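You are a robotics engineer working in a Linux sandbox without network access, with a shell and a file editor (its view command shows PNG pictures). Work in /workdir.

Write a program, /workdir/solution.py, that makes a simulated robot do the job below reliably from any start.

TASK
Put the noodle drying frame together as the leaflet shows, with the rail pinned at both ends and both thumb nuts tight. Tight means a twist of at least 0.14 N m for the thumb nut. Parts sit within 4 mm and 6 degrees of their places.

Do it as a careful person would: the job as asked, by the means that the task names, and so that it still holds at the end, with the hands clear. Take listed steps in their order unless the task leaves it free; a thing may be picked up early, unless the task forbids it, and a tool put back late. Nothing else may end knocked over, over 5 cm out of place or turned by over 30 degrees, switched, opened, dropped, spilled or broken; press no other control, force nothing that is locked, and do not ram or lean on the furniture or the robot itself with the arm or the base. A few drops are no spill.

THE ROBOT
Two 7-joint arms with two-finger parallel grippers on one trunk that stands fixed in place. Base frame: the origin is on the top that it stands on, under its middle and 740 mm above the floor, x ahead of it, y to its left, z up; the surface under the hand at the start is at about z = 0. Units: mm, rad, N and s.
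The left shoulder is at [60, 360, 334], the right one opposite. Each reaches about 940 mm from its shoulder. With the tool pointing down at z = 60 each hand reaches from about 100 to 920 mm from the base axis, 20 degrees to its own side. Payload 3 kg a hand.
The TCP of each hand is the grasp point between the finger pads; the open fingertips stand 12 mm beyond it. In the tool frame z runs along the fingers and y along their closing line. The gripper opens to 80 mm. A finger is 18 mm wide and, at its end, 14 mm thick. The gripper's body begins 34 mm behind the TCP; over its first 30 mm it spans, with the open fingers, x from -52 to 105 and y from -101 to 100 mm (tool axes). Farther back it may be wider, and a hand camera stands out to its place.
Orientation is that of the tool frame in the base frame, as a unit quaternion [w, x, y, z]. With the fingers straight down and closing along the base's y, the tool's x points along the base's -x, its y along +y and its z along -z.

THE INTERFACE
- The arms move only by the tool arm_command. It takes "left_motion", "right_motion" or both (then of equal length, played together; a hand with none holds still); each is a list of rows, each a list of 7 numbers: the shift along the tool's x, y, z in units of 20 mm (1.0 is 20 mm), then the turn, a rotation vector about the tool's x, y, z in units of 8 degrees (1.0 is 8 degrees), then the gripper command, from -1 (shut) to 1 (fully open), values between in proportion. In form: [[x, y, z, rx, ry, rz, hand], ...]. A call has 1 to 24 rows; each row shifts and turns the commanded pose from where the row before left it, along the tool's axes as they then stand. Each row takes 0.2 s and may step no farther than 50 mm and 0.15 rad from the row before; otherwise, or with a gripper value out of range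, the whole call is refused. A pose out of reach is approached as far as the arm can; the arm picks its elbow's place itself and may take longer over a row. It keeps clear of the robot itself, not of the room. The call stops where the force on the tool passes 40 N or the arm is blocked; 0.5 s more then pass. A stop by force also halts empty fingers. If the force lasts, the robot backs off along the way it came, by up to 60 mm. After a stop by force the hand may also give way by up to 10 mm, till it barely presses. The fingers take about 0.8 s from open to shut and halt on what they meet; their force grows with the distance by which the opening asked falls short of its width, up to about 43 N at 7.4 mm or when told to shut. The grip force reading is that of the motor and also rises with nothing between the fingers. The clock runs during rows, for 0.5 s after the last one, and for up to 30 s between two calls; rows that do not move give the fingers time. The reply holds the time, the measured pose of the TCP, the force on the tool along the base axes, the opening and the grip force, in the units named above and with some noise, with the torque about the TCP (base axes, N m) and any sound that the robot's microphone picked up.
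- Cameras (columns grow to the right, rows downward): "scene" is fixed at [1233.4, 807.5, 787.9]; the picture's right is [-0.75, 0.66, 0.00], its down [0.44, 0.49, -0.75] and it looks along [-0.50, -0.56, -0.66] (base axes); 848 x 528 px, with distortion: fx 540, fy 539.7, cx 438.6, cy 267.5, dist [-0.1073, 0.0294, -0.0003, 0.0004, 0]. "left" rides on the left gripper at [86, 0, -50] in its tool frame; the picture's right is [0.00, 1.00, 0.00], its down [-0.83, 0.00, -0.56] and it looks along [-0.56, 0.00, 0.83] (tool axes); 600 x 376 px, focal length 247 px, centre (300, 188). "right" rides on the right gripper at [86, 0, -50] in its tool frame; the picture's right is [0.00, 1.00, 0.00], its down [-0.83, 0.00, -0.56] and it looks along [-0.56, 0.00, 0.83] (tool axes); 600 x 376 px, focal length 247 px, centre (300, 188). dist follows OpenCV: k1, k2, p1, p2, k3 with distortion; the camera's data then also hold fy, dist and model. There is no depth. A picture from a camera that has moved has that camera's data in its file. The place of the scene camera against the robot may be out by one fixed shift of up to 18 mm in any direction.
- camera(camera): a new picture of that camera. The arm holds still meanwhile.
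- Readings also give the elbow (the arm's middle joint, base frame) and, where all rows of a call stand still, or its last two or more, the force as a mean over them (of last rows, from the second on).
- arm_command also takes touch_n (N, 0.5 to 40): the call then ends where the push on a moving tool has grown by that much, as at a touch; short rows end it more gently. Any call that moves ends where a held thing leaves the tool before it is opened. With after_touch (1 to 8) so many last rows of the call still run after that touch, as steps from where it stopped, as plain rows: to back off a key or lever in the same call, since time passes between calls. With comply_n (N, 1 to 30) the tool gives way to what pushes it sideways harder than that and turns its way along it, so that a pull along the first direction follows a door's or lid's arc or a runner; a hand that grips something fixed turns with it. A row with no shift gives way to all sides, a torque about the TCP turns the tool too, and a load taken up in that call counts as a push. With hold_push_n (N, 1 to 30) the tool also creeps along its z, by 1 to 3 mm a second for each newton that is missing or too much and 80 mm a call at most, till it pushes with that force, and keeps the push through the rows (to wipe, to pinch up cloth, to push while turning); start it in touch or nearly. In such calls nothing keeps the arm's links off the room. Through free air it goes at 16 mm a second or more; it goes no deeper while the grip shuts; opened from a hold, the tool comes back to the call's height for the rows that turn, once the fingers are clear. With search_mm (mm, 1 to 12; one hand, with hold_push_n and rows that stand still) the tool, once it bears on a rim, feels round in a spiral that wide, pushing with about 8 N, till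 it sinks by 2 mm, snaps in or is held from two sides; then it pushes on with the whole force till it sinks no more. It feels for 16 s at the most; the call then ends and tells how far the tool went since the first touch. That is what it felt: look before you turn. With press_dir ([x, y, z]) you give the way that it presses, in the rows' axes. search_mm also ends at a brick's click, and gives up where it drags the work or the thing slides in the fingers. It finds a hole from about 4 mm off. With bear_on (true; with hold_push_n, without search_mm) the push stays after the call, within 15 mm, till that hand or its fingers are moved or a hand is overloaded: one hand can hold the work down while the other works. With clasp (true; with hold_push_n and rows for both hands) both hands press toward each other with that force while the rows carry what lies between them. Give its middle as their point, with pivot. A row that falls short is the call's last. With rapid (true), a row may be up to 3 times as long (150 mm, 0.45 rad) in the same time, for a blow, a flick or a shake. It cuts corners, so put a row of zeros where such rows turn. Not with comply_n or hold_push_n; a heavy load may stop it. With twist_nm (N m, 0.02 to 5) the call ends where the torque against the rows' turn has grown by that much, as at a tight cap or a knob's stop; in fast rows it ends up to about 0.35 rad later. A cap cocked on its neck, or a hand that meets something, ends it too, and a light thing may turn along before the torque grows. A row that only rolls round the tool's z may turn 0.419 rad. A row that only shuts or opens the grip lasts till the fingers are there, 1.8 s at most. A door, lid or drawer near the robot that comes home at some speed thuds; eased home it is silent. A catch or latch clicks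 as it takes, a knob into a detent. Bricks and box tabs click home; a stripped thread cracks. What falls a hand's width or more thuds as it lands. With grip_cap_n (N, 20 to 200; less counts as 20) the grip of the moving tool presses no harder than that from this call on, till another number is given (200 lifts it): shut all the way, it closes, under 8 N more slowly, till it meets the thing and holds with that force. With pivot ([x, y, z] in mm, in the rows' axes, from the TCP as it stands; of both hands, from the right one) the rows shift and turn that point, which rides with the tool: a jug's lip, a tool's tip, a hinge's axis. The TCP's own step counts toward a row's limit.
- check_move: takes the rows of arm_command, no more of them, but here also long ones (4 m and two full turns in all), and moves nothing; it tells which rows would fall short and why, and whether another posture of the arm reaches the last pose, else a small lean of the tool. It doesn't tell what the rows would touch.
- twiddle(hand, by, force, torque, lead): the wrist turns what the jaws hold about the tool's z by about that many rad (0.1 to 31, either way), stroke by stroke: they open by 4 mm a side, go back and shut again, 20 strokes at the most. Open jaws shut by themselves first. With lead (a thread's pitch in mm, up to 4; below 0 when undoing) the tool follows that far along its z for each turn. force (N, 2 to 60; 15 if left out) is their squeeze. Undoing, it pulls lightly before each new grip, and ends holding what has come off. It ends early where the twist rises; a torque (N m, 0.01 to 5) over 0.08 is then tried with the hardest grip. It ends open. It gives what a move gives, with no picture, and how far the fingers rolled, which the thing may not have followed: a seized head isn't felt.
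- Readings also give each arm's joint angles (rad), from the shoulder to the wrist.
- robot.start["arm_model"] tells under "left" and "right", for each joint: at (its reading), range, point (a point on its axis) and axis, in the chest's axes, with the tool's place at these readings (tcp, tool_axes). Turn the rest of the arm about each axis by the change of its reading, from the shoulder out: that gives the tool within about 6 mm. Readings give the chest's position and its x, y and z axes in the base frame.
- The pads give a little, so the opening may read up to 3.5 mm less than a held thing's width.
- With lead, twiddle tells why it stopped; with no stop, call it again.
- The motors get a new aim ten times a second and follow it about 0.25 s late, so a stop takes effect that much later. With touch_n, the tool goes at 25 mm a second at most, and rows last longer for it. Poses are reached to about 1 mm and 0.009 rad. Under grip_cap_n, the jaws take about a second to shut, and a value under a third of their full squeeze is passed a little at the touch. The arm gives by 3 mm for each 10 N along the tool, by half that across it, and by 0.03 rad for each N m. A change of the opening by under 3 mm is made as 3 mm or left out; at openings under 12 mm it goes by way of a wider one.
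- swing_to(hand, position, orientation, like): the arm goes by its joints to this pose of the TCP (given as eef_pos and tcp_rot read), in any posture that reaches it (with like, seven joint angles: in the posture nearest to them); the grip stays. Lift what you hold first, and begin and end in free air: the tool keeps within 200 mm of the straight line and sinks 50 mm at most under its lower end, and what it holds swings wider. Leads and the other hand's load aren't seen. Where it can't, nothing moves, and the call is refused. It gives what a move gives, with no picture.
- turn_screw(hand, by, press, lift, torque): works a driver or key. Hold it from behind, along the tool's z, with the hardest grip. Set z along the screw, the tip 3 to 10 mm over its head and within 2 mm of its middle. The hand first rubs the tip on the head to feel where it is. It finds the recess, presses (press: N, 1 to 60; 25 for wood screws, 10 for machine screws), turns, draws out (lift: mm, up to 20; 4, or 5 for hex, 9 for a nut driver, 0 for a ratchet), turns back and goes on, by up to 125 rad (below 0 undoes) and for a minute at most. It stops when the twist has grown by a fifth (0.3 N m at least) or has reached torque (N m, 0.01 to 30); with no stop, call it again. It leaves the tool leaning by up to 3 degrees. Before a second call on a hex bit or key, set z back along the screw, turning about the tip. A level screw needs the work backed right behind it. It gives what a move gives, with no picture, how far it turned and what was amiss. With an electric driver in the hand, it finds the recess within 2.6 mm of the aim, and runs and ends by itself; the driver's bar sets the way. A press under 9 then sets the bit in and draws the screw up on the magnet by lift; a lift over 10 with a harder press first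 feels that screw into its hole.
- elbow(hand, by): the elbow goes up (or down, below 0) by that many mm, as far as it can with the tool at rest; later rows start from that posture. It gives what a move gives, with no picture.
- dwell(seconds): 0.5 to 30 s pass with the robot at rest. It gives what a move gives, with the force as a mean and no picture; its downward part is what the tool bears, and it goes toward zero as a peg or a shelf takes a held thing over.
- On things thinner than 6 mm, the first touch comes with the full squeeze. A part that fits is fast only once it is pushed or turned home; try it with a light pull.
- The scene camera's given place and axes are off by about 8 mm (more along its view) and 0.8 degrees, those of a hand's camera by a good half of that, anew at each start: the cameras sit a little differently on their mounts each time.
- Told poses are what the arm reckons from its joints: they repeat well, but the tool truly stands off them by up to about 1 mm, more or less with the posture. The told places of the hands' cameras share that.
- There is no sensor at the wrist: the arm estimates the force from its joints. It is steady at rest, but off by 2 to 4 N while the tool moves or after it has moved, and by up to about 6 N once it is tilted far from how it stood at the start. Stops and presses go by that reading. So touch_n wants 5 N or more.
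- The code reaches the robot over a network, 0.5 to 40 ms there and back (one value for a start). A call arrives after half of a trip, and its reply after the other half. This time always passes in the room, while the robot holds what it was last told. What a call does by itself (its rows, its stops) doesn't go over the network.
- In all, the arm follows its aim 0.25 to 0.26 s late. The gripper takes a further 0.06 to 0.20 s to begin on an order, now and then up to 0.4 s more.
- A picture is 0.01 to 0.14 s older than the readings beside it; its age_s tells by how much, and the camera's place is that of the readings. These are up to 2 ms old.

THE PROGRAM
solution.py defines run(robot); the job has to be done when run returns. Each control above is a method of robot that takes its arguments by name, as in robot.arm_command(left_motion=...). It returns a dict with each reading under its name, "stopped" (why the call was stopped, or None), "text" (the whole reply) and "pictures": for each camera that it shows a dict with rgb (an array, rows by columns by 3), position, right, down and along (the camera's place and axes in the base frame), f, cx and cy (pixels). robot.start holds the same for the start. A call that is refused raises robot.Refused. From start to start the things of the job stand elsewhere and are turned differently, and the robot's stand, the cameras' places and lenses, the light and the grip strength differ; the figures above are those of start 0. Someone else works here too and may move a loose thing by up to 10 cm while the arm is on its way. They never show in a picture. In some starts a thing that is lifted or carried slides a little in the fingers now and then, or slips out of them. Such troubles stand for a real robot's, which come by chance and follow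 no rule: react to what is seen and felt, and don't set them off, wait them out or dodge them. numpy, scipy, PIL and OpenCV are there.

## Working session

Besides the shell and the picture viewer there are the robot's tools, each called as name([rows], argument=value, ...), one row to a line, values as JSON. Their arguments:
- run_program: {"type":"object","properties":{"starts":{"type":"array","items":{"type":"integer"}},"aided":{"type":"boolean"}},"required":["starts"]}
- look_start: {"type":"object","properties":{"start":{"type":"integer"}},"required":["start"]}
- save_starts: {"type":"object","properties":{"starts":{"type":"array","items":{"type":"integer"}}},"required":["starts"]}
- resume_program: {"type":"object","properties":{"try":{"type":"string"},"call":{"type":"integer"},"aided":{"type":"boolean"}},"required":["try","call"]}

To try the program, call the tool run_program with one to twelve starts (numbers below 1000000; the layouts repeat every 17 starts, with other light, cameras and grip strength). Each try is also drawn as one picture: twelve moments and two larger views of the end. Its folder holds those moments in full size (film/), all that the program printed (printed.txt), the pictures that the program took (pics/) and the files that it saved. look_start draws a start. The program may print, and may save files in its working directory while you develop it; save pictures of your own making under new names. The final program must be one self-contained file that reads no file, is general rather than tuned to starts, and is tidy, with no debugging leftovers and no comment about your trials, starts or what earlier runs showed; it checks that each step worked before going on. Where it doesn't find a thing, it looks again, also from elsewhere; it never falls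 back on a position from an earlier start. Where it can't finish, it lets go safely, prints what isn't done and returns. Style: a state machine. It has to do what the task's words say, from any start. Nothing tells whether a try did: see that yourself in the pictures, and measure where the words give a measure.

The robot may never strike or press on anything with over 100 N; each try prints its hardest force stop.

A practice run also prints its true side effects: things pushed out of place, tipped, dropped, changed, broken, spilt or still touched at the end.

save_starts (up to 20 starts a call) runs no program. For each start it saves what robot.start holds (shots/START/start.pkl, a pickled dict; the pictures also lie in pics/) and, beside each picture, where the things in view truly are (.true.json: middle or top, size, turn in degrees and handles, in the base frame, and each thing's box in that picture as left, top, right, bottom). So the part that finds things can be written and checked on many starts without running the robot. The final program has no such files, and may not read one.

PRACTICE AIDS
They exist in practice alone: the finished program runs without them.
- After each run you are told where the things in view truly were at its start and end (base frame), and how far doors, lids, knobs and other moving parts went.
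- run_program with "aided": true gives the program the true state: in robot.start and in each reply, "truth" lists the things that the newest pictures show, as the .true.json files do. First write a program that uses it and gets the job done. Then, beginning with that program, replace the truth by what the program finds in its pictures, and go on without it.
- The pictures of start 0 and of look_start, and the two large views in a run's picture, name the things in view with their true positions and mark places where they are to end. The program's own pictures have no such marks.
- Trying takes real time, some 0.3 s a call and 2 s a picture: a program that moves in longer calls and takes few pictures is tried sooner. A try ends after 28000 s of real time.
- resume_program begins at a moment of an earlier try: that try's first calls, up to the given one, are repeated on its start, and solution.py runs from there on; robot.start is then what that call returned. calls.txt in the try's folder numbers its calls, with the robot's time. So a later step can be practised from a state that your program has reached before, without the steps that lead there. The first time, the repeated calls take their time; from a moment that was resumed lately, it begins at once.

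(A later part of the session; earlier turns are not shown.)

```bash
cd /workdir && cat src/i_joining.py
```

```text
# ----------------------------------------------------------------------------
# Putting parts into the frame
# ----------------------------------------------------------------------------

# Leeway of the plank on the table and of each part in its place; only views of the whole frame move a rod along
PLAY = {
    "plank": (1.5, 1.5, 0.7, 0.05, 0.05, 0.4),
    "upright": (0.4, 0.4, 0.4, 1, 1, 1),
    "rail": (1.5, 0.8, 0.5, 1, 0.3, 0.3),
    "pin": (0.5, 0.5, 0.5, 1, 1, 0.1),
    "arm": (0.4, 0.4, 0.4, 1, 1, 1.2),
    "nut": (0.3, 0.3, 1, 0.5, 0.5, 0.1),
    "rod": (0.01, 1.5, 1, 0.1, 0.4, 0.5),
}

# How far the parts that have more leeway than a fit takes up may have shifted between two looks
SLACK = {"plank": (24, 24, 0, 0, 0, 6), "upright": (0, 0, 0, 1.5, 2, 0), "rail": (5, 0, 0, 0, 0, 0),
         "arm": (0, 0, 0, 0, 0, 6)}

# Heights over the seat at which the part is looked at (hover), starts to go in (depth) and
# stops (end); peek: how far it is held aside at first to show its place; corner: the corner
# that goes in first, leaning by lean degrees, dip deep and aside by lead, before it is slid
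# home and set straight
ENTRIES = {
    "upright": handling(hover=41, depth=TENON, end=0, peek=5, corner=(8, 15, -TENON), lean=11, dip=1.7, lead=-1.3),
    "arm": handling(hover=50, depth=20, end=0, peek=45, corner=(8.5, 10.5, 0), lean=11, dip=1.8, lead=1.3),
    "pin": handling(hover=42, depth=30, end=0, peek=20, corner=None),
    "nut": handling(hover=27, depth=15, end=6, peek=0, corner=None),
    "rod": handling(hover=34, depth=10, end=0, peek=0, corner=None),
}
PIN_IN_HAND = (0.7, 0.3, 0.7, 0.25, 1.5, 0.25)                  # both pivot easily between the pads
RAIL_IN_HAND = (0.7, 0.2, 0.7, 0.1, 1.5, 0.1)
NUDGES = ((0, 0), (0, 0), (0, -1), (0, 1), (1, 0), (-1, 0))     # aims of one try after another
ARM_PLAY = 2.8           # how far an arm turns on its tenon, either way
PITCH = 1.0              # of the studs' thread
TIGHT = 0.22             # N m, the twist that the nuts are tightened with
ASTRAY = 2.4             # how far from its place a part is set right
AWKWARD = 3.5            # cost of a plan that is worth avoiding
RAIL_SHORT = 22.0        # how far short of its place the rail's first stroke ends


class Slot:
    """A place in the frame: on which other place's part it sits, and where."""

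    def __init__(self, kind, host, offset):
        self.kind, self.host, self.offset, self.part = kind, host, offset, None
        self.settled = False        # the part needs no more sliding or turning
        self.corrections = 0

    def seat(self):
        return self.host.part.world() @ self.offset

    def goal(self):
        """Where the part is to be taken: a pin takes the rail along to the middle,
        and an arm that is on its upright turns that square."""
        if self.kind == "arm" and self.part:
            return self.host.seat() @ self.offset
        return self.seat() @ shift(-self.host.error()[0] if self.kind == "pin" else 0, 0, 0)

    def fill(self, part, offset=pose()):
        self.part = part
        part.attach(self.host.part, self.offset @ offset)

    def error(self):
        """How far the part stands from its place; a rod's height, which pictures overstate, counts by half."""
        return (inverse(self.offset) @ self.part.local)[:3, 3] * (1, 1, 0.5 if self.kind == "rod" else 1)


def frame_slots(plank):
    """The places in the leaflet's order."""
    base = SimpleNamespace(part=plank)
    uprights = [Slot("upright", base, shift(side * POST_X, 0, PLANK_TOP)) for side in both(1)]
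    rail = Slot("rail", base, shift(0, 0, PLANK_TOP + WINDOW))
    height = PLANK_TOP + SHOULDER + NOTCH_FLOOR + ROD_RADIUS
    return (uprights + [rail] + [Slot("pin", rail, shift(side * PIN_X, 0, 8)) for side in both(1)]
            + [Slot("arm", host, shift(0, 0, SHOULDER)) for host in uprights]
            + [Slot("nut", host, shift(0, 0, SHOULDER + ARM_TOP)) for host in uprights]
            + [Slot("rod", base, shift(0, y, height)) for y in NOTCHES])


def with_riders(place, part):
    return [part] + [other for other in place.parts if other.rides_on(part)]


def measure_frame(place, views, hand=None, wider=None):
    """Fits the frame as far as it is built, and what the hand holds, to the views."""
    plank, frame = place.plank, with_riders(place, place.plank)
    for part in frame:
        if part.kind in ("rail", "rod"):
            part.anchor = part.anchor @ shift((inverse(part.anchor) @ part.local)[0, 3], 0, 0)
    free = {part: PLAY[part.kind] for part in frame}
    if hand and hand.load:
        free[hand.load] = IN_HAND
    free.update(wider or {})
    parts = list(free)
    free.update(onlookers(views, hand))
    plank.local = levelled(plank.local)

    def poses():
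        return {node: (node.local, node.anchor) for node in free}

    def restore(saved):
        for node in free:
            node.local, node.anchor = saved[node]

    before = poses()
    result = fit(views, parts, free, place.parts)
    for part in (part for part in frame if part.kind in SLACK):
        group, fitted, enough = with_riders(place, part), poses(), 0.95 if part.kind == "rail" else 0.82
        if result.under(enough, part) or result.under(enough, *group):
            search(views, part, place.parts, SLACK[part.kind])
            if np.allclose(part.local, fitted[part][0]):
                continue
            if part.kind == "rail":
                part.anchor = part.local
            second = fit(views, parts, free, place.parts)
            if second.amount(*parts) > result.amount(*parts) + 1 + 0.04 * result.expected(*group):
                print('SHIFTED',part.kind,six(fitted[part][0]),six(part.local),round(result.amount(*parts)),round(second.amount(*parts)),file=LOG)
                result = second
            else:
                restore(fitted)
    if result.under(0.5, *frame):
        print('LOST FRAME',shares(result),file=LOG)
        restore(before)
        raise Trouble("the frame is not where it was")
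    return result


def entry_paths(kind):
    """The ways in, as poses of the part relative to its seat: from where it is looked
    at, over the rim, and on till it sits."""
    e, paths = ENTRIES[kind], []
    for sx, sy in itertools.product(both(1), both(1)) if e.corner else ((1, 1), (-1, 1)):
        start = [shift(-sx * e.peek, 0, e.hover), shift(0, 0, e.hover)]
        if not e.corner:
            paths.append(start + [shift(0, 0, e.depth + rise) for rise in (3, -4, -7)] + [shift(0, 0, e.end)])
            continue

        def leaning(share, aside, height):
            lean = pose(spin(np.radians(e.lean * share) * np.array([-sy, sx, 0])))
            return shift(sx * aside, sy * aside, e.depth + height) @ about(np.multiply(e.corner, (sx, sy, 1)), lean)

        home = -np.sign(e.lead)
        paths.append(start + [leaning(1, e.lead, 4), leaning(1, e.lead, -e.dip), leaning(1, home * 1.3, -e.dip),
                              leaning(0.5, home * 1.3, -e.dip - 1), leaning(0, home * 1.2, -e.dip - 3),
                              leaning(0, home, -e.dip - 7), shift(sx * home * 0.7, sy * home * 0.7, 0)])
    return paths


def paths_to(slot):
    if slot.kind == "rail":
        stroke = np.linspace(-RAIL_END - POST_X - 45, -RAIL_SHORT, 8)
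        return [[slot.seat() @ S @ shift(x, 0, 0) for x in stroke] for S in END_FOR_END]
    return [[slot.goal() @ T for T in path] for path in entry_paths(slot.kind)]


def foresee(place, kind):
    """The workplace as it will be when a kind of part is due, and that kind's slots."""
    future, slots = copy.copy(place), frame_slots(place.plank)
    earlier = list(itertools.takewhile(lambda slot: slot.kind != kind, slots))
    for slot in earlier:
        slot.fill(Part(slot.kind, pose()))
    future.parts = [p for p in place.parts if all(p.kind != s.kind for s in earlier)] + [s.part for s in earlier]
    return future, [slot for slot in slots if slot.kind == kind]


def pairings(place, slots):
    """Shares loose parts out among slots: (part, slot, plan), without a plan where it is out of reach."""
    parts = place.loose(slots[0].kind)
    plans = [[plan_pick(place, part, paths_to(slot)) for slot in slots] for part in parts]
    costs = np.reshape([[plan.cost if plan else 30.0 for plan in row] for row in plans], (len(parts), len(slots)))
    return [(parts[i], slots[j], plans[i][j]) for i, j in zip(*linear_sum_assignment(costs))]


def plan_clearing(place, parts):
    """A way to move aside another part that lies close to these, else to push them apart."""
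    wanted = Boxes.joined([part.shape.hull.moved(part.local) for part in parts])
    gaps = {part: part.shape.hull.moved(part.local).gaps(wanted, 60).min()
            for part in place.loose() if part not in parts and part.kind != "block"}
    close = sorted((part for part in gaps if gaps[part] < 60), key=gaps.get)
    return plan_move(place, close) or plan_shove(place, parts, close)


def plan_fetching(place):
    """A way to move out, before the frame is in the way, a part that would be hard to reach."""
    for kind in ("nut", "pin", "arm", "rail"):
        future, slots = foresee(place, kind)
        for part, slot, direct in pairings(future, slots):
            cost = direct.cost if direct else np.inf
            hemmed_in = kind == "nut" and part.shape.hull.moved(part.local).gaps(place.site(), 130).min() < 130
            if part in place.moved or (cost < AWKWARD and not hemmed_in):
                continue
            print('FETCH',kind,cost,hemmed_in,file=LOG)
            plan = plan_relay(place, part, paths_to(slot), future, max(cost - 1, AWKWARD - 1))
            if not plan and not direct and not can_be_gripped(future, part):
                plan = plan_move(place, [part]) or plan_clearing(place, [part])
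            if plan:
                return plan
    return None


def plan_step(place, slots):
    """The way to fill one of the slots, the harder of two first, else to make that possible."""
    kind = slots[0].kind
    for first in range(0, len(slots), 2):
        ready = [(plan, slot) for _, slot, plan in pairings(place, slots[first:first + 2]) if plan]
        if ready:
            return (min if len(slots) > 2 else max)(ready, key=lambda pair: pair[0].cost)
    for slot, part in itertools.product(slots[:2], place.loose(kind)):
        plan = plan_relay(place, part, paths_to(slot))
        if plan:
            return plan, None
    plan = plan_move(place, place.loose(kind)) or plan_clearing(place, place.loose(kind))
    if not plan:
        place.felt = Boxes()
        raise Trouble(f"no {kind} can be taken to its place")
    return plan, None


def lower_into(place, hand, slot):
    """Brings the held part to its slot and sets it in from above. The other hand watches
    a pin, whose head hides its tip from the hand's own camera, and any second try."""
    part, entry = hand.load, ENTRIES[slot.kind]
    path = entry_paths(slot.kind)[bring(place, hand, paths_to(slot))]
    planned, foot = part.local, part.shape.edges[:, 2].min()

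    def tools(poses, aside=pose()):
        return [slot.goal() @ T @ aside @ inverse(part.local) for T in poses]

    def height():
        return (inverse(slot.seat()) @ hand.pose @ part.local)[2, 3]

    for attempt, nudge in enumerate(NUDGES):
        if (attempt or slot.kind == "pin") and place.other(hand).parked:
            spots = np.array([carry(slot.goal() @ T, foot * Z) for T in (path[0], path[2])])
            place.watch(hand, spots, tools(path) + [tools(path)[-1] @ shift(0, 0, -RETREAT)], hand.pose[:3, 1])
        views = place.close_views()
        if not check_grip(place, hand, views) or apart(planned, part.local)[1] > 12:
            raise Trouble(f"the {part.kind} does not sit in the fingers as it should")
        result = measure_frame(place, views, hand, {part: PIN_IN_HAND} if slot.kind == "pin" else None)
        if result.under(0.4, *with_riders(place, slot.host.part)):
            raise Trouble(f"the place of the {part.kind} is not where it should be")
        off_centre = (inverse(slot.goal()) @ slot.seat())[0, 3]
        aside = shift(*nudge, 0) @ about(10 * Z, pose(spin(-off_centre / (SHANK + 10) * Y)))
        print('  aim inhand',six(part.local),'host',six(slot.host.part.local),file=LOG)
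        if hand.glide(*tools(path[1:3], aside), step=10, rest=1):
            hand.glide(tools(path)[0], step=10)
            raise Trouble(f"the {part.kind} does not get to its place")
        print('  over',(inverse(slot.seat()) @ hand.pose @ part.local)[:3,3].round(1),hand.force,file=LOG)
        stopped = hand.glide(*tools(path[3:-2], aside), *tools(path[-2:-1]), step=1.6, touch_n=12)
        print('entered',slot.kind,bool(stopped),(inverse(slot.seat()) @ hand.pose @ part.local)[:3,3].round(1),hand.force,file=LOG)
        if not stopped and height() < path[-2][2, 3] + 1.5:
            hand.glide(shift(0, 0, -0.8) @ tools(path)[-1], step=4, touch_n=10)
            print('home',(inverse(slot.seat()) @ hand.pose @ part.local)[:3,3].round(1),hand.force,file=LOG)
            if height() < entry.end + 2.5:
                return
        hand.glide(shift(0, 0, entry.hover - height()) @ hand.aim, tools(path)[0], step=8)
        hand.aim = hand.pose        # a stop under load leaves the commanded pose unknown
    raise Trouble(f"the {slot.kind} does not go in")


def leave_in(place, hand, slot, part, height=0.0):
    """Lets go of a part that is in its slot, so high over the seat, and checks that it sits there."""
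    if slot.kind == "pin":
        slot.host.fill(slot.host.part)
    slot.fill(part, shift(0, 0, height))
    slot.settled = slot.kind != "nut"
    let_go(hand, 5 if slot.kind == "rod" else 10)
    hand.open()
    views = place.close_views() + [place.picture("scene")]
    result = measure_frame(place, views, hand, {part: np.add(PLAY[part.kind], (0, 0, 2, 0, 0, 0))})
    print('seated',part.kind,six(inverse(slot.offset)@part.local),'host',six(slot.host.part.local),file=LOG)
    if result.under(0.5, part) or length(slot.error() - height * Z) > 4.5:
        raise Trouble(f"the {part.kind} does not sit in its place")


def reach_for(place, slot):
    """Takes a hand to over a part that is in the frame, from where it can take it to its goal."""
    part, plans = slot.part, []
    for plan in pick_options(place, part, HANDLING[slot.kind].seated):
        end = slot.goal() @ plan.grip
        route = [part.world() @ plan.grip, end, end @ shift(0, 0, -RETREAT)]
        plan.cost += best_route(plan.hand.arm, [route], plan.width + 5, place.obstacles([part]), plan.joints)[0]
        plans += [plan] if np.isfinite(plan.cost) else []
    if not plans:
        raise NoRoom(f"no hand can get at the {slot.kind} in the frame")
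    plan = min(plans, key=lambda plan: plan.cost)
    approach(place, plan)
    if measure_frame(place, [place.picture(plan.hand.name), place.picture("scene")], plan.hand).under(0.5, part):
        raise Trouble(f"the {slot.kind} is not where it was")
    print('REACH',slot.kind,plan.hand.name,round(plan.cost,2),slot.error(),six(plan.grip),file=LOG)
    return plan


def set_right(place, slot):
    """Takes hold of a part that is in the frame and moves it to its place. A rod is lifted for that,
    or it would drag the arms round; an arm is turned through its play, which squares its upright."""
    plan, part = reach_for(place, slot), slot.part
    print('  yaws before',[(t[0][-3:],t[1][1],t[2]['yaw']) for t in truths(place.robot,'plank','upright','arm','nut')],file=LOG)
    take_hold(place, plan)
    grip, way = inverse(part.world()) @ plan.hand.aim, []
    if slot.kind == "rod":
        way = [shift(0, 0, ENTRIES["rod"].depth) @ T for T in (part.world(), slot.goal())]
    elif slot.kind == "arm":
        way = [slot.goal() @ turn(Z, angle) for angle in (ARM_PLAY, ARM_PLAY, -ARM_PLAY, -ARM_PLAY)]
        slot.host.fill(slot.host.part)
    plan.hand.glide(*[T @ grip for T in way + [slot.goal()]], step=4, touch_n=20, rest=1)
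    leave_in(place, plan.hand, slot, part)
    print('  yaws after',[(t[0][-3:],t[1][1],t[2]['yaw']) for t in truths(place.robot,'plank','upright','arm','nut')],file=LOG)


def tighten(place, slot):
    """Turns a nut that is on its stud down till the twist has twice risen to what is asked."""
    plan, nut, stops = reach_for(place, slot), slot.part, 0
    hand = plan.hand
    descend(place, plan)
    for _ in range(10):
        reply = hand.call("twiddle", hand=hand.name, by=4 * np.pi, lead=PITCH, torque=TIGHT)
        hand.aim, hand.opening = hand.pose, hand.gap
        if hand.gap < plan.width - 5:
            raise Trouble("the fingers have lost the nut")
        rolled = reply.get("fingers rolled", 0.0)
        slot.fill(nut, shift(0, 0, max(0, slot.error()[2] - PITCH * rolled / (2 * np.pi))))
        measure_frame(place, [place.picture("scene"), place.picture(hand.name)], hand)
        print('  screwed',rolled,slot.error(),[t[1] for t in truths(place.robot,'nut')],file=LOG)
        stops = stops + 1 if "twist" in (reply["stopped"] or "") and (not stops or rolled < 1) else 0
        if stops >= 2 and slot.error()[2] < 1.5:
            slot.settled = True
            hand.glide(shift(0, 0, RETREAT) @ hand.aim, step=12)
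            return
        upright = aligned(hand.aim[:3, 2], -Z) @ hand.aim
        hand.glide(pose(upright[:3, :3], (nut.world() @ plan.grip)[:3, 3]), step=3, rest=1)
    raise Trouble("the nut does not get tight")


def thread_rail(place, hand, slot):
    """Slides the held rail through both windows while the other hand watches."""
    part, watcher = hand.load, place.other(hand)
    way = END_FOR_END[bring(place, hand, paths_to(slot))]

    def watch_from_far_end():
        line = slot.seat() @ way
        place.unseen = part.shape.hull.moved(line)
        place.aim_camera(watcher, line[:3, 3], [slanted(heading(-line[:3, 0]) + aside, slant)
                                                for aside in (-55, -35, 35, 55) for slant in (75, 60)], 300)
        place.unseen = Boxes()

    def view_across(face):
        """A picture of the tip from where the watcher sees across the rail and across its last line of sight."""
        line = slot.seat() @ way
        points = carry(line, [(face - 6, y, z) for y in both(10) for z in both(10)])
        sight = points.mean(0) - (watcher.pose @ watcher.mount.local)[:3, 3]
        place.watch(hand, points, [shift(x * line[:3, 0]) @ hand.aim for x in (-30, 0, 30)],
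                    unit(np.cross(line[:3, 0], sight)), (15, 40, 65), 250)
        print('  across',(inverse(line)[:3,:3]@unit(sight)).round(2),(inverse(line)[:3,:3]@unit(points.mean(0)-(watcher.pose@watcher.mount.local)[:3,3])).round(2),file=LOG)
        return place.picture(watcher.name)

    def window(face):
        """Where the middle of a window stands across the rail's place."""
        middles = [carry(inverse(slot.seat() @ way) @ p.world(), WINDOW * Z)
                   for p in place.built() if p.kind == "upright"]
        return min(middles, key=lambda middle: abs(middle[0] - face))[1:]

    def rail_at(tool, x=None):
        """The point of the rail's axis that is so far along its place, else its tip."""
        rail = inverse(slot.seat() @ way) @ tool @ part.local
        return carry(rail, (RAIL_END if x is None else x - rail[0, 3]) * X)

    def look(face=None):
        views = place.close_views() + [place.picture("scene")] + ([view_across(face)] if face else [])
        check_grip(place, hand, views)
        measure_frame(place, views, hand, {part: RAIL_IN_HAND})
        print('  look tip',rail_at(hand.pose),'lag',(rail_at(hand.pose)-rail_at(hand.aim))[1:],'w1',rail_at(hand.pose,-POST_X)[1:],'win',window(rail_at(hand.pose)[0]),'inhand',six(part.local),'plank',six(place.plank.local),file=LOG)

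    def move_tip(*tip):
        """Once the rail is well through the first window, it is steered about that."""
        bearing = np.r_[-POST_X, np.clip(rail_at(hand.pose, -POST_X)[1:] / 2, -1, 1)]
        rail = shift(tip) @ aligned(X, tip - bearing if tip[0] > 0 else X) @ shift(-RAIL_END, 0, 0)
        return hand.glide(slot.seat() @ way @ rail @ inverse(part.local), step=8, rest=1)

    def slides_to(*tip):
        """Moves the tip on; tells whether it got there, or took the frame along."""
        stopped = move_tip(*tip)
        look()
        return not stopped and rail_at(hand.pose)[0] > tip[0] - 4

    def lined_up(face, nudge, from_two_sides):
        """Brings the tip up to a window till it arrives in front of it; tells where it is to be aimed."""
        aim = window(face) + nudge
        for _ in range(4):
            move_tip(face - 20, *aim)
            move_tip(face - 6, *aim)
            look(face if from_two_sides else None)
            miss = rail_at(hand.pose)[1:] - window(face) - nudge
            aim = rail_at(hand.aim)[1:] - miss
            if length(miss) < 0.9:
                break
        return aim

    def passes(face, end):
        for attempt, nudge in enumerate(NUDGES):
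            aim = lined_up(face, 1.5 * np.array(nudge), attempt > 0)
            if slides_to(face + 11, *aim) and slides_to(end, *aim):
                if attempt and face < 0:
                    watch_from_far_end()
                return True
        return False

    watch_from_far_end()
    try:
        look()
        if not (passes(-POST_X - 8, -100) and all(slides_to(x, 0, 0) or slides_to(x + 5, 0, 0) for x in (-50, 0, 50))
                and passes(POST_X - 8, RAIL_END - RAIL_SHORT)):
            raise Trouble("the rail does not go through the windows")
    except Trouble:
        move_tip(-POST_X - 45, 0, 0)
        raise
    slot.fill(part, way @ shift(-RAIL_SHORT, 0, 0) @ way)
    slot.settled = False
    let_go(hand, 14)


# ----------------------------------------------------------------------------
# Checking the frame
# ----------------------------------------------------------------------------

def look_at_frame(place):
    """Pictures of the frame from over both of its ends and from the scene camera."""
    frame, views = place.plank.local, []
    for side in both(1):
        outward = side * frame[:3, 0]
        directions = [slanted(heading(-outward) + aside, slant) for aside in (-40, 0, 40) for slant in (25, 40)]
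        for hand in sorted(place.hands.values(), key=lambda h: (h.parked, -h.side * outward[1])):
            with contextlib.suppress(NoRoom):
                place.park(place.other(hand))
                views.append(place.view_of(hand, carry(frame, (side * 40, 0, 170)), directions, 300))
                break
    return views + [place.picture("scene")]


def locate_frame(place, views):
    """Finds the plank, with all that is on it, also where it has been moved."""
    plank, before, frame = place.plank, place.plank.local, with_riders(place, place.plank)

    def share():
        return fit(views, frame, {plank: FLAT}, place.parts).share(*frame)

    trials = [(share(), plank.local)]
    if trials[0][0] < 0.7:
        others = [part for part in place.parts if part not in frame]
        seen = [T for view in views for _, T in guesses(view, plank.shape, pose(), around(before, 150), others, 2)]
        for T in [before] + seen:
            plank.local = T if T[:3, 0] @ before[:3, 0] > 0 else T @ turn(Z, 180)
            search(views, plank, place.parts, (30, 30, 0, 0, 0, 5))
            trials.append((share(), plank.local))
        print('LOCATE',six(before),[(round(t[0],2),six(t[1])[[0,1,5]].tolist()) for t in trials],file=LOG)
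    score, plank.local = max(trials, key=lambda trial: trial[0])
    if score < 0.5:
        plank.local = before
        raise Trouble("the plank is not in view")


def inspect_frame(place, slots):
    """Measures the frame afresh. Empties the slots that have lost their parts, and fills
    those in which a missing part turns out to be."""
    height = max(corners(p.shape.hull.moved(p.world()))[..., 2].max() for p in with_riders(place, place.plank))
    room = Boxes.spanning((both(210), both(160), (0, height))).moved(place.plank.local)
    place.unseen = Boxes.joined([slab(50), room])
    views = look_at_frame(place)
    place.unseen = Boxes()
    locate_frame(place, views)
    for slot in slots:
        if slot.part and slot.kind in ("rod", "rail"):
            search(views, slot.part, place.parts, (45, 0, 0, 0, 0, 0))
    result = measure_frame(place, views, wider={p: (2, *PLAY["rod"][1:]) for p in place.built() if p.kind == "rod"})
    place.check_loose(views)
    print('  skew',[round(six(inverse(place.plank.local)@s.part.world())[5],2) for s in slots if s.part and s.kind in ('upright','arm')],file=LOG)
    for slot in reversed(slots):
        if slot.part and len(with_riders(place, slot.part)) == 1:
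            colour, shown = colour_fit(views, slot.part, place.parts)
            print('  inspect',slot.kind,six(inverse(slot.offset)@slot.part.local),round(result.share(slot.part),2),round(result.amount(slot.part)),np.round([colour,shown],2),file=LOG)
            if shown > 0.3 and (colour < 0.25 or result.under(0.25 / colour, slot.part)):
                place.forget(slot.part)
                slot.part = None
    for slot in slots:
        if not slot.part and slot.host.part and place.missing(slot.kind):
            part = Part(slot.kind, slot.offset, slot.host.part)
            along, up = 45 * (slot.kind in ("rod", "rail")), 7 * (slot.kind == "nut")
            search(views, part, place.parts, (along, 0, up, 0, 0, 0))
            if merit(views, part, place.parts, PLAY[slot.kind]) > 0.75:
                print('FOUND IN SLOT',slot.kind,file=LOG)
                slot.fill(part, inverse(slot.offset) @ part.local)
                slot.settled = slot.kind != "nut"
                place.parts.append(part)
```

```bash
cd /workdir && cat src/b_shapes.py | sed -n 1,275p
```

```text
# ----------------------------------------------------------------------------
# Models of the parts, each in the axes that it has in the finished frame:
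# x along the plank, y across it, z up
# ----------------------------------------------------------------------------

PLANK_TOP = 28.0
POST_X = 116.0           # middle of each upright from the middle of the plank
TENON = 25.0             # length of an upright's lower tenon
WINDOW = 70.0            # height of the rail's window over the lower shoulder
SHOULDER = 170.0         # height of the upper shoulder over the lower one
NECK_TOP = 190.0         # end of the upper tenon
STUD_TOP = 207.0
RAIL_END = 152.0
PIN_X = 134.0
SHANK = 28.0
ARM_TOP = 22.0
NOTCHES = (-92.0, -62.0, -32.0, 32.0, 62.0, 92.0)
NOTCH_FLOOR = 12.7
ROD_RADIUS = 6.0
NUT_TOP = 16.0


class Shape:
    """Edges to be matched with pictures, and boxes that stand for the solid."""

    STEP = 2.5

    def __init__(self, kind, colour):
        self.kind, self.colour = kind, colour
        self.edges = np.zeros((0, 14))   # point, tangent, both face normals, convex, smooth
        self.lathes = []
        self.solid = Boxes()             # lies within the part: what hides things
        self.hull = Boxes()              # encloses the part: what the robot avoids

    def edge(self, a, b, n1, n2, convex=True):
        a, b = np.asarray(a, float), np.asarray(b, float)
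        count = max(1, int(length(b - a) / self.STEP) - 1)
        s = np.linspace(0, 1, count + 2)[1:-1, None]
        rest = np.tile(np.r_[unit(b - a), unit(n1), unit(n2), convex, False], (count, 1))
        self.edges = np.vstack([self.edges, np.hstack([a + s * (b - a), rest])])

    def prism(self, outline, axes, low, high, hole=False):
        """An anticlockwise outline in the first two axes, drawn out along the third."""
        u, v, w = np.array(axes, float)
        outline = np.array(outline[::-1] if hole else outline, float)
        sides = np.roll(outline, -1, 0) - outline
        points = outline[:, :1] * u + outline[:, 1:] * v
        normals = unit(sides[:, 1:] * u - sides[:, :1] * v)
        for k, a in enumerate(points):
            b = points[(k + 1) % len(points)]
            self.edge(a + low * w, b + low * w, normals[k], -w)
            self.edge(a + high * w, b + high * w, normals[k], w)
            convex = sides[k - 1, 0] * sides[k, 1] > sides[k - 1, 1] * sides[k, 0]
            self.edge(a + low * w, a + high * w, normals[k - 1], normals[k], convex)

    def ring(self, T, radius, before, after, convex=True, smooth=False):
        """A circle about T's z between two faces with (radial, axial) normals."""
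        a = np.linspace(0, 2 * np.pi, max(16, int(radius * 3.5)), endpoint=False)
        out = np.c_[np.cos(a), np.sin(a), 0 * a] @ T[:3, :3].T
        axis = T[:3, 2]
        rows = np.hstack([T[:3, 3] + radius * out, np.cross(axis, out),
                          before[0] * out + before[1] * axis, after[0] * out + after[1] * axis,
                          np.tile([convex, smooth], (len(a), 1))])
        self.edges = np.vstack([self.edges, rows])

    def lathe(self, profile, T=pose()):
        """A (radius, height) profile, from the bottom up, turned about T's z."""
        profile = np.array(profile, float)
        sides = unit(np.diff(profile, axis=0))
        normals = np.c_[sides[:, 1], -sides[:, 0]]
        for k in range(1, len(sides)):
            convex = sides[k - 1, 0] * sides[k, 1] > sides[k - 1, 1] * sides[k, 0]
            self.ring(T @ shift(0, 0, profile[k, 1]), profile[k, 0], normals[k - 1], normals[k], convex,
                      smooth=sides[k - 1] @ sides[k] > 0.8)
        for (r0, h0), (r1, h1), normal in zip(profile, profile[1:], normals):
            if h1 - h0 > 1.5:
                self.lathes.append((T, r0, h0, r1, h1, normal))
                r = min(r0, r1)
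                core = Boxes.spanning(*[((-a * r, a * r), (-b * r, b * r), (h0, h1))
                                        for a, b in ((.92, .38), (.7, .7), (.38, .92))])
                self.solid = Boxes.joined([self.solid, core.moved(T)])

    def fill(self, *spans):
        self.solid = Boxes.joined([self.solid, Boxes.spanning(*spans)])

    @functools.cache
    def inner_points(self):
        """Points spread evenly through the solid."""
        random, volumes = np.random.default_rng(0), self.solid.halves.prod(1)
        boxes = random.choice(len(volumes), 160, p=volumes / volumes.sum())
        return np.array([carry(self.solid.poses[k], random.uniform(-0.95, 0.95, 3) * self.solid.halves[k])
                         for k in boxes])

    def middle(self):
        return (self.edges[:, :3].min(0) + self.edges[:, :3].max(0)) / 2

    def outline(self, eye):
        """Points, tangents, outward directions, convexity and whether they are on
        the silhouette, of the edges that face an eye (given in the part's axes)."""
        e = self.edges
        sight = eye - e[:, :3]
        front1, front2 = (sight * e[:, 6:9]).sum(1) > 0, (sight * e[:, 9:12]).sum(1) > 0
        keep = np.select([e[:, 13] > 0, e[:, 12] > 0], [front1 ^ front2, front1 | front2], front1 & front2)
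        rows = [np.c_[e[:, :6], unit(e[:, 6:9] + e[:, 9:12]), e[:, 12], front1 ^ front2][keep]]
        for T, r0, h0, r1, h1, (radial, axial) in self.lathes:
            local = carry(inverse(T), eye)
            cosine = (r0 * radial - axial * (local[2] - h0)) / (radial * np.hypot(*local[:2]) + 1e-9)
            if abs(cosine) >= 1:
                continue
            for a in np.arctan2(local[1], local[0]) + np.array([-1, 1]) * np.arccos(cosine):
                out, axis = T[:3, :3] @ (np.cos(a), np.sin(a), 0), T[:3, 2]
                start, end = (T[:3, 3] + r * out + h * axis for r, h in ((r0, h0), (r1, h1)))
                count = max(1, int((h1 - h0) / 2) - 1)
                s = np.linspace(0, 1, count + 2)[1:-1, None]
                rest = np.r_[unit(end - start), radial * out + axial * axis, 1, 1]
                rows.append(np.hstack([start + s * (end - start), np.tile(rest, (count, 1))]))
        rows = np.vstack(rows)
        return rows[:, :3], rows[:, 3:6], rows[:, 6:9], rows[:, 9] > 0, rows[:, 10] > 0


def rectangle(half_u, half_v, u=0.0, v=0.0):
    return [(u - half_u, v - half_v), (u + half_u, v - half_v),
            (u + half_u, v + half_v), (u - half_u, v + half_v)]


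def mirrored(half_outline):
    return list(half_outline) + [(-u, v) for u, v in half_outline[::-1]]


def both(half):
    return -half, half


def plank_shape():
    s = Shape("plank", "brown")
    s.prism(rectangle(150, 60), (X, Y, Z), 0, PLANK_TOP)
    for side in both(1):
        s.prism(rectangle(8.5, 15.5, side * POST_X), (X, Y, Z), 0, PLANK_TOP, hole=True)
        s.fill((both(150), (side * 15.5, side * 60), (0, PLANK_TOP)),
               ((side * (POST_X + 8.5), side * 150), both(60), (0, PLANK_TOP)))
    s.fill((both(POST_X - 8.5), both(60), (0, PLANK_TOP)))
    s.hull = Boxes.spanning((both(150), both(60), (0, PLANK_TOP)))
    return s


def upright_shape():
    s, half = Shape("upright", "pale"), 10.6
    s.prism(mirrored([(15, -TENON), (15, 0), (23, 0), (23, SHOULDER), (10, SHOULDER), (10, NECK_TOP)]),
            (Y, Z, X), -8, 8)
    s.prism(rectangle(half, half, 0, WINDOW), (Y, Z, X), -8, 8, hole=True)
    s.lathe([(3, NECK_TOP), (3, STUD_TOP), (0, STUD_TOP)])
    tenons = (both(8), both(15), (-TENON, 0)), (both(8), both(10), (SHOULDER, NECK_TOP))
    s.fill((both(8), both(23), (0, WINDOW - half)), (both(8), both(23), (WINDOW + half, SHOULDER)),
           (both(8), (half, 23), (0, SHOULDER)), (both(8), (-23, -half), (0, SHOULDER)), *tenons)
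    s.hull = Boxes.spanning((both(8), both(23), (0, SHOULDER)), *tenons,
                            (both(3), both(3), (NECK_TOP, STUD_TOP)))
    return s


def rail_shape():
    s, body, tip = Shape("rail", "brown"), RAIL_END - 4, 8.4
    for a, b in itertools.product(both(1), both(1)):
        s.edge((-body, 10 * a, 10 * b), (body, 10 * a, 10 * b), a * Y, b * Z)
        for u, v in ((Y, Z), (Z, Y)):
            taper = b * u + 0.4 * a * X
            for x, half, neighbour in ((RAIL_END, tip, a * X), (body, 10, b * u)):
                middle = a * x * X + half * b * u
                s.edge(middle - half * v, middle + half * v, neighbour, taper)
        s.ring(shift(a * PIN_X, 0, 10 * b), 4.6, (0, b), (0, b))
    s.fill((both(body), both(10), both(10)), (both(RAIL_END), both(tip), both(tip)))
    s.hull = Boxes.spanning((both(RAIL_END), both(10), both(10)))
    return s


def arm_shape():
    s, half, bevel = Shape("arm", "brown"), 6.6, 2.0
    side, lands = [(108, 0), (108, ARM_TOP - bevel), (108 - bevel, ARM_TOP)], [108 - bevel]
    for y in NOTCHES[:2:-1]:
        side += [(y + half + bevel, ARM_TOP), (y + half, ARM_TOP - bevel), (y + half, NOTCH_FLOOR),
                 (y - half, NOTCH_FLOOR), (y - half, ARM_TOP - bevel), (y - half - bevel, ARM_TOP)]
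        lands += [y + half + bevel, y - half - bevel]
    side[-2:] = [(NOTCHES[3] - half, ARM_TOP)]
    s.prism(mirrored(side), (Y, Z, X), -14, 14)
    s.prism(rectangle(8.5, 10.5), (X, Y, Z), 0, ARM_TOP, hole=True)
    for sign in both(1):
        s.fill((both(14), (sign * 10.5, sign * 108), (0, NOTCH_FLOOR)),
               (both(14), (sign * 10.5, sign * (NOTCHES[3] - half)), (0, ARM_TOP)),
               ((sign * 8.5, sign * 14), both(10.5), (0, ARM_TOP)),
               *[(both(14), (sign * a, sign * b), (0, ARM_TOP)) for a, b in zip(lands[:-1:2], lands[1::2])])
    s.hull = Boxes.spanning((both(14), both(108), (0, ARM_TOP)))
    return s


def pin_shape():
    s = Shape("pin", "red")
    s.lathe([(0, -SHANK), (3.2, -SHANK), (4, 0.9 - SHANK), (4, 0), (8, 0), (9, 1), (9, 15), (6, 20), (0, 20)])
    s.hull = Boxes.spanning((both(4), both(4), (-SHANK, 0)), (both(8.5), both(8.5), (0, 20)))
    return s


def nut_shape():
    s = Shape("nut", "brass")
    s.lathe([(0, 0), (7, 0), (7, 5.5), (12.5, 5.5), (12.5, NUT_TOP - 1), (11.5, NUT_TOP), (0, NUT_TOP)])
    s.ring(shift(0, 0, NUT_TOP - 0.8), 3.1, (0, 1), (0, 1))
    s.hull = Boxes.spanning((both(12), both(12), (0, NUT_TOP)))
    return s


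def rod_shape():
    s = Shape("rod", "pale")
    s.lathe([(0, -150), (ROD_RADIUS, -150), (ROD_RADIUS, 150), (0, 150)], turn(Y, 90))
    s.hull = Boxes.spanning((both(150), both(ROD_RADIUS), both(ROD_RADIUS)))
    return s


def block_shape():
    s = Shape("block", "blue")
    s.prism(rectangle(50, 20), (X, Y, Z), 0, 30)
    for side in both(1):
        s.ring(shift(side * 25, 0, 30), 5, (0, 1), (0, 1))
    s.fill((both(50), both(20), (0, 30)))
    s.hull = s.solid
    return s


def leaflet_shape():
    """The origin is the middle of the sheet's lower edge; the print faces along x."""
    s, lean = Shape("leaflet", "paper"), turn(Y, -30)
    sheet = carry(lean, [(0, y, z) for y, z in rectangle(210, 150, 0, 150)])
    for a, b in zip(sheet, np.roll(sheet, -1, 0)):
        out = np.cross(b - a, lean[:3, 0])
        s.edge(a, b, lean[:3, 0] + 1e-5 * out, -lean[:3, 0] + 1e-5 * out)
    s.solid = Boxes.spanning(((-2, -0.5), both(209), (1, 299))).moved(lean)
    s.hull = Boxes.joined([Boxes.spanning(((-12, 0), both(210), (0, 300))).moved(lean),
                           Boxes.spanning(((-185, 0), both(210), (0, 6)),
                                          ((-185, -110), both(210), (0, 190)))])
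    return s


SHAPES = {s.kind: s for s in (plank_shape(), upright_shape(), rail_shape(), arm_shape(), pin_shape(),
                              nut_shape(), rod_shape(), block_shape(), leaflet_shape())}


class Node:
    """A pose relative to a parent: the room (None), another node or a hand's name."""

    def __init__(self, local, parent=None):
        self.local, self.parent = local, parent
        self.anchor = None      # the middle of its leeway, if that is not where it was last seen

    def attach(self, parent, local):
        self.parent, self.local, self.anchor = parent, local, local if parent else None

    def chain(self, tools):
        parent = tools[self.parent] if isinstance(self.parent, str) else self.parent
        return [self] + (parent.chain(tools) if parent else [])

    def rides_on(self, other):
        return isinstance(self.parent, Node) and (self.parent is other or self.parent.rides_on(other))

    def world(self, tools=None):
        T = np.eye(4)
        for node in self.chain(tools):
            T = node.local @ T
        return T


class Part(Node):
    def __init__(self, kind, local, parent=None):
        super().__init__(local, parent)
        self.kind, self.shape = kind, SHAPES[kind]
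```

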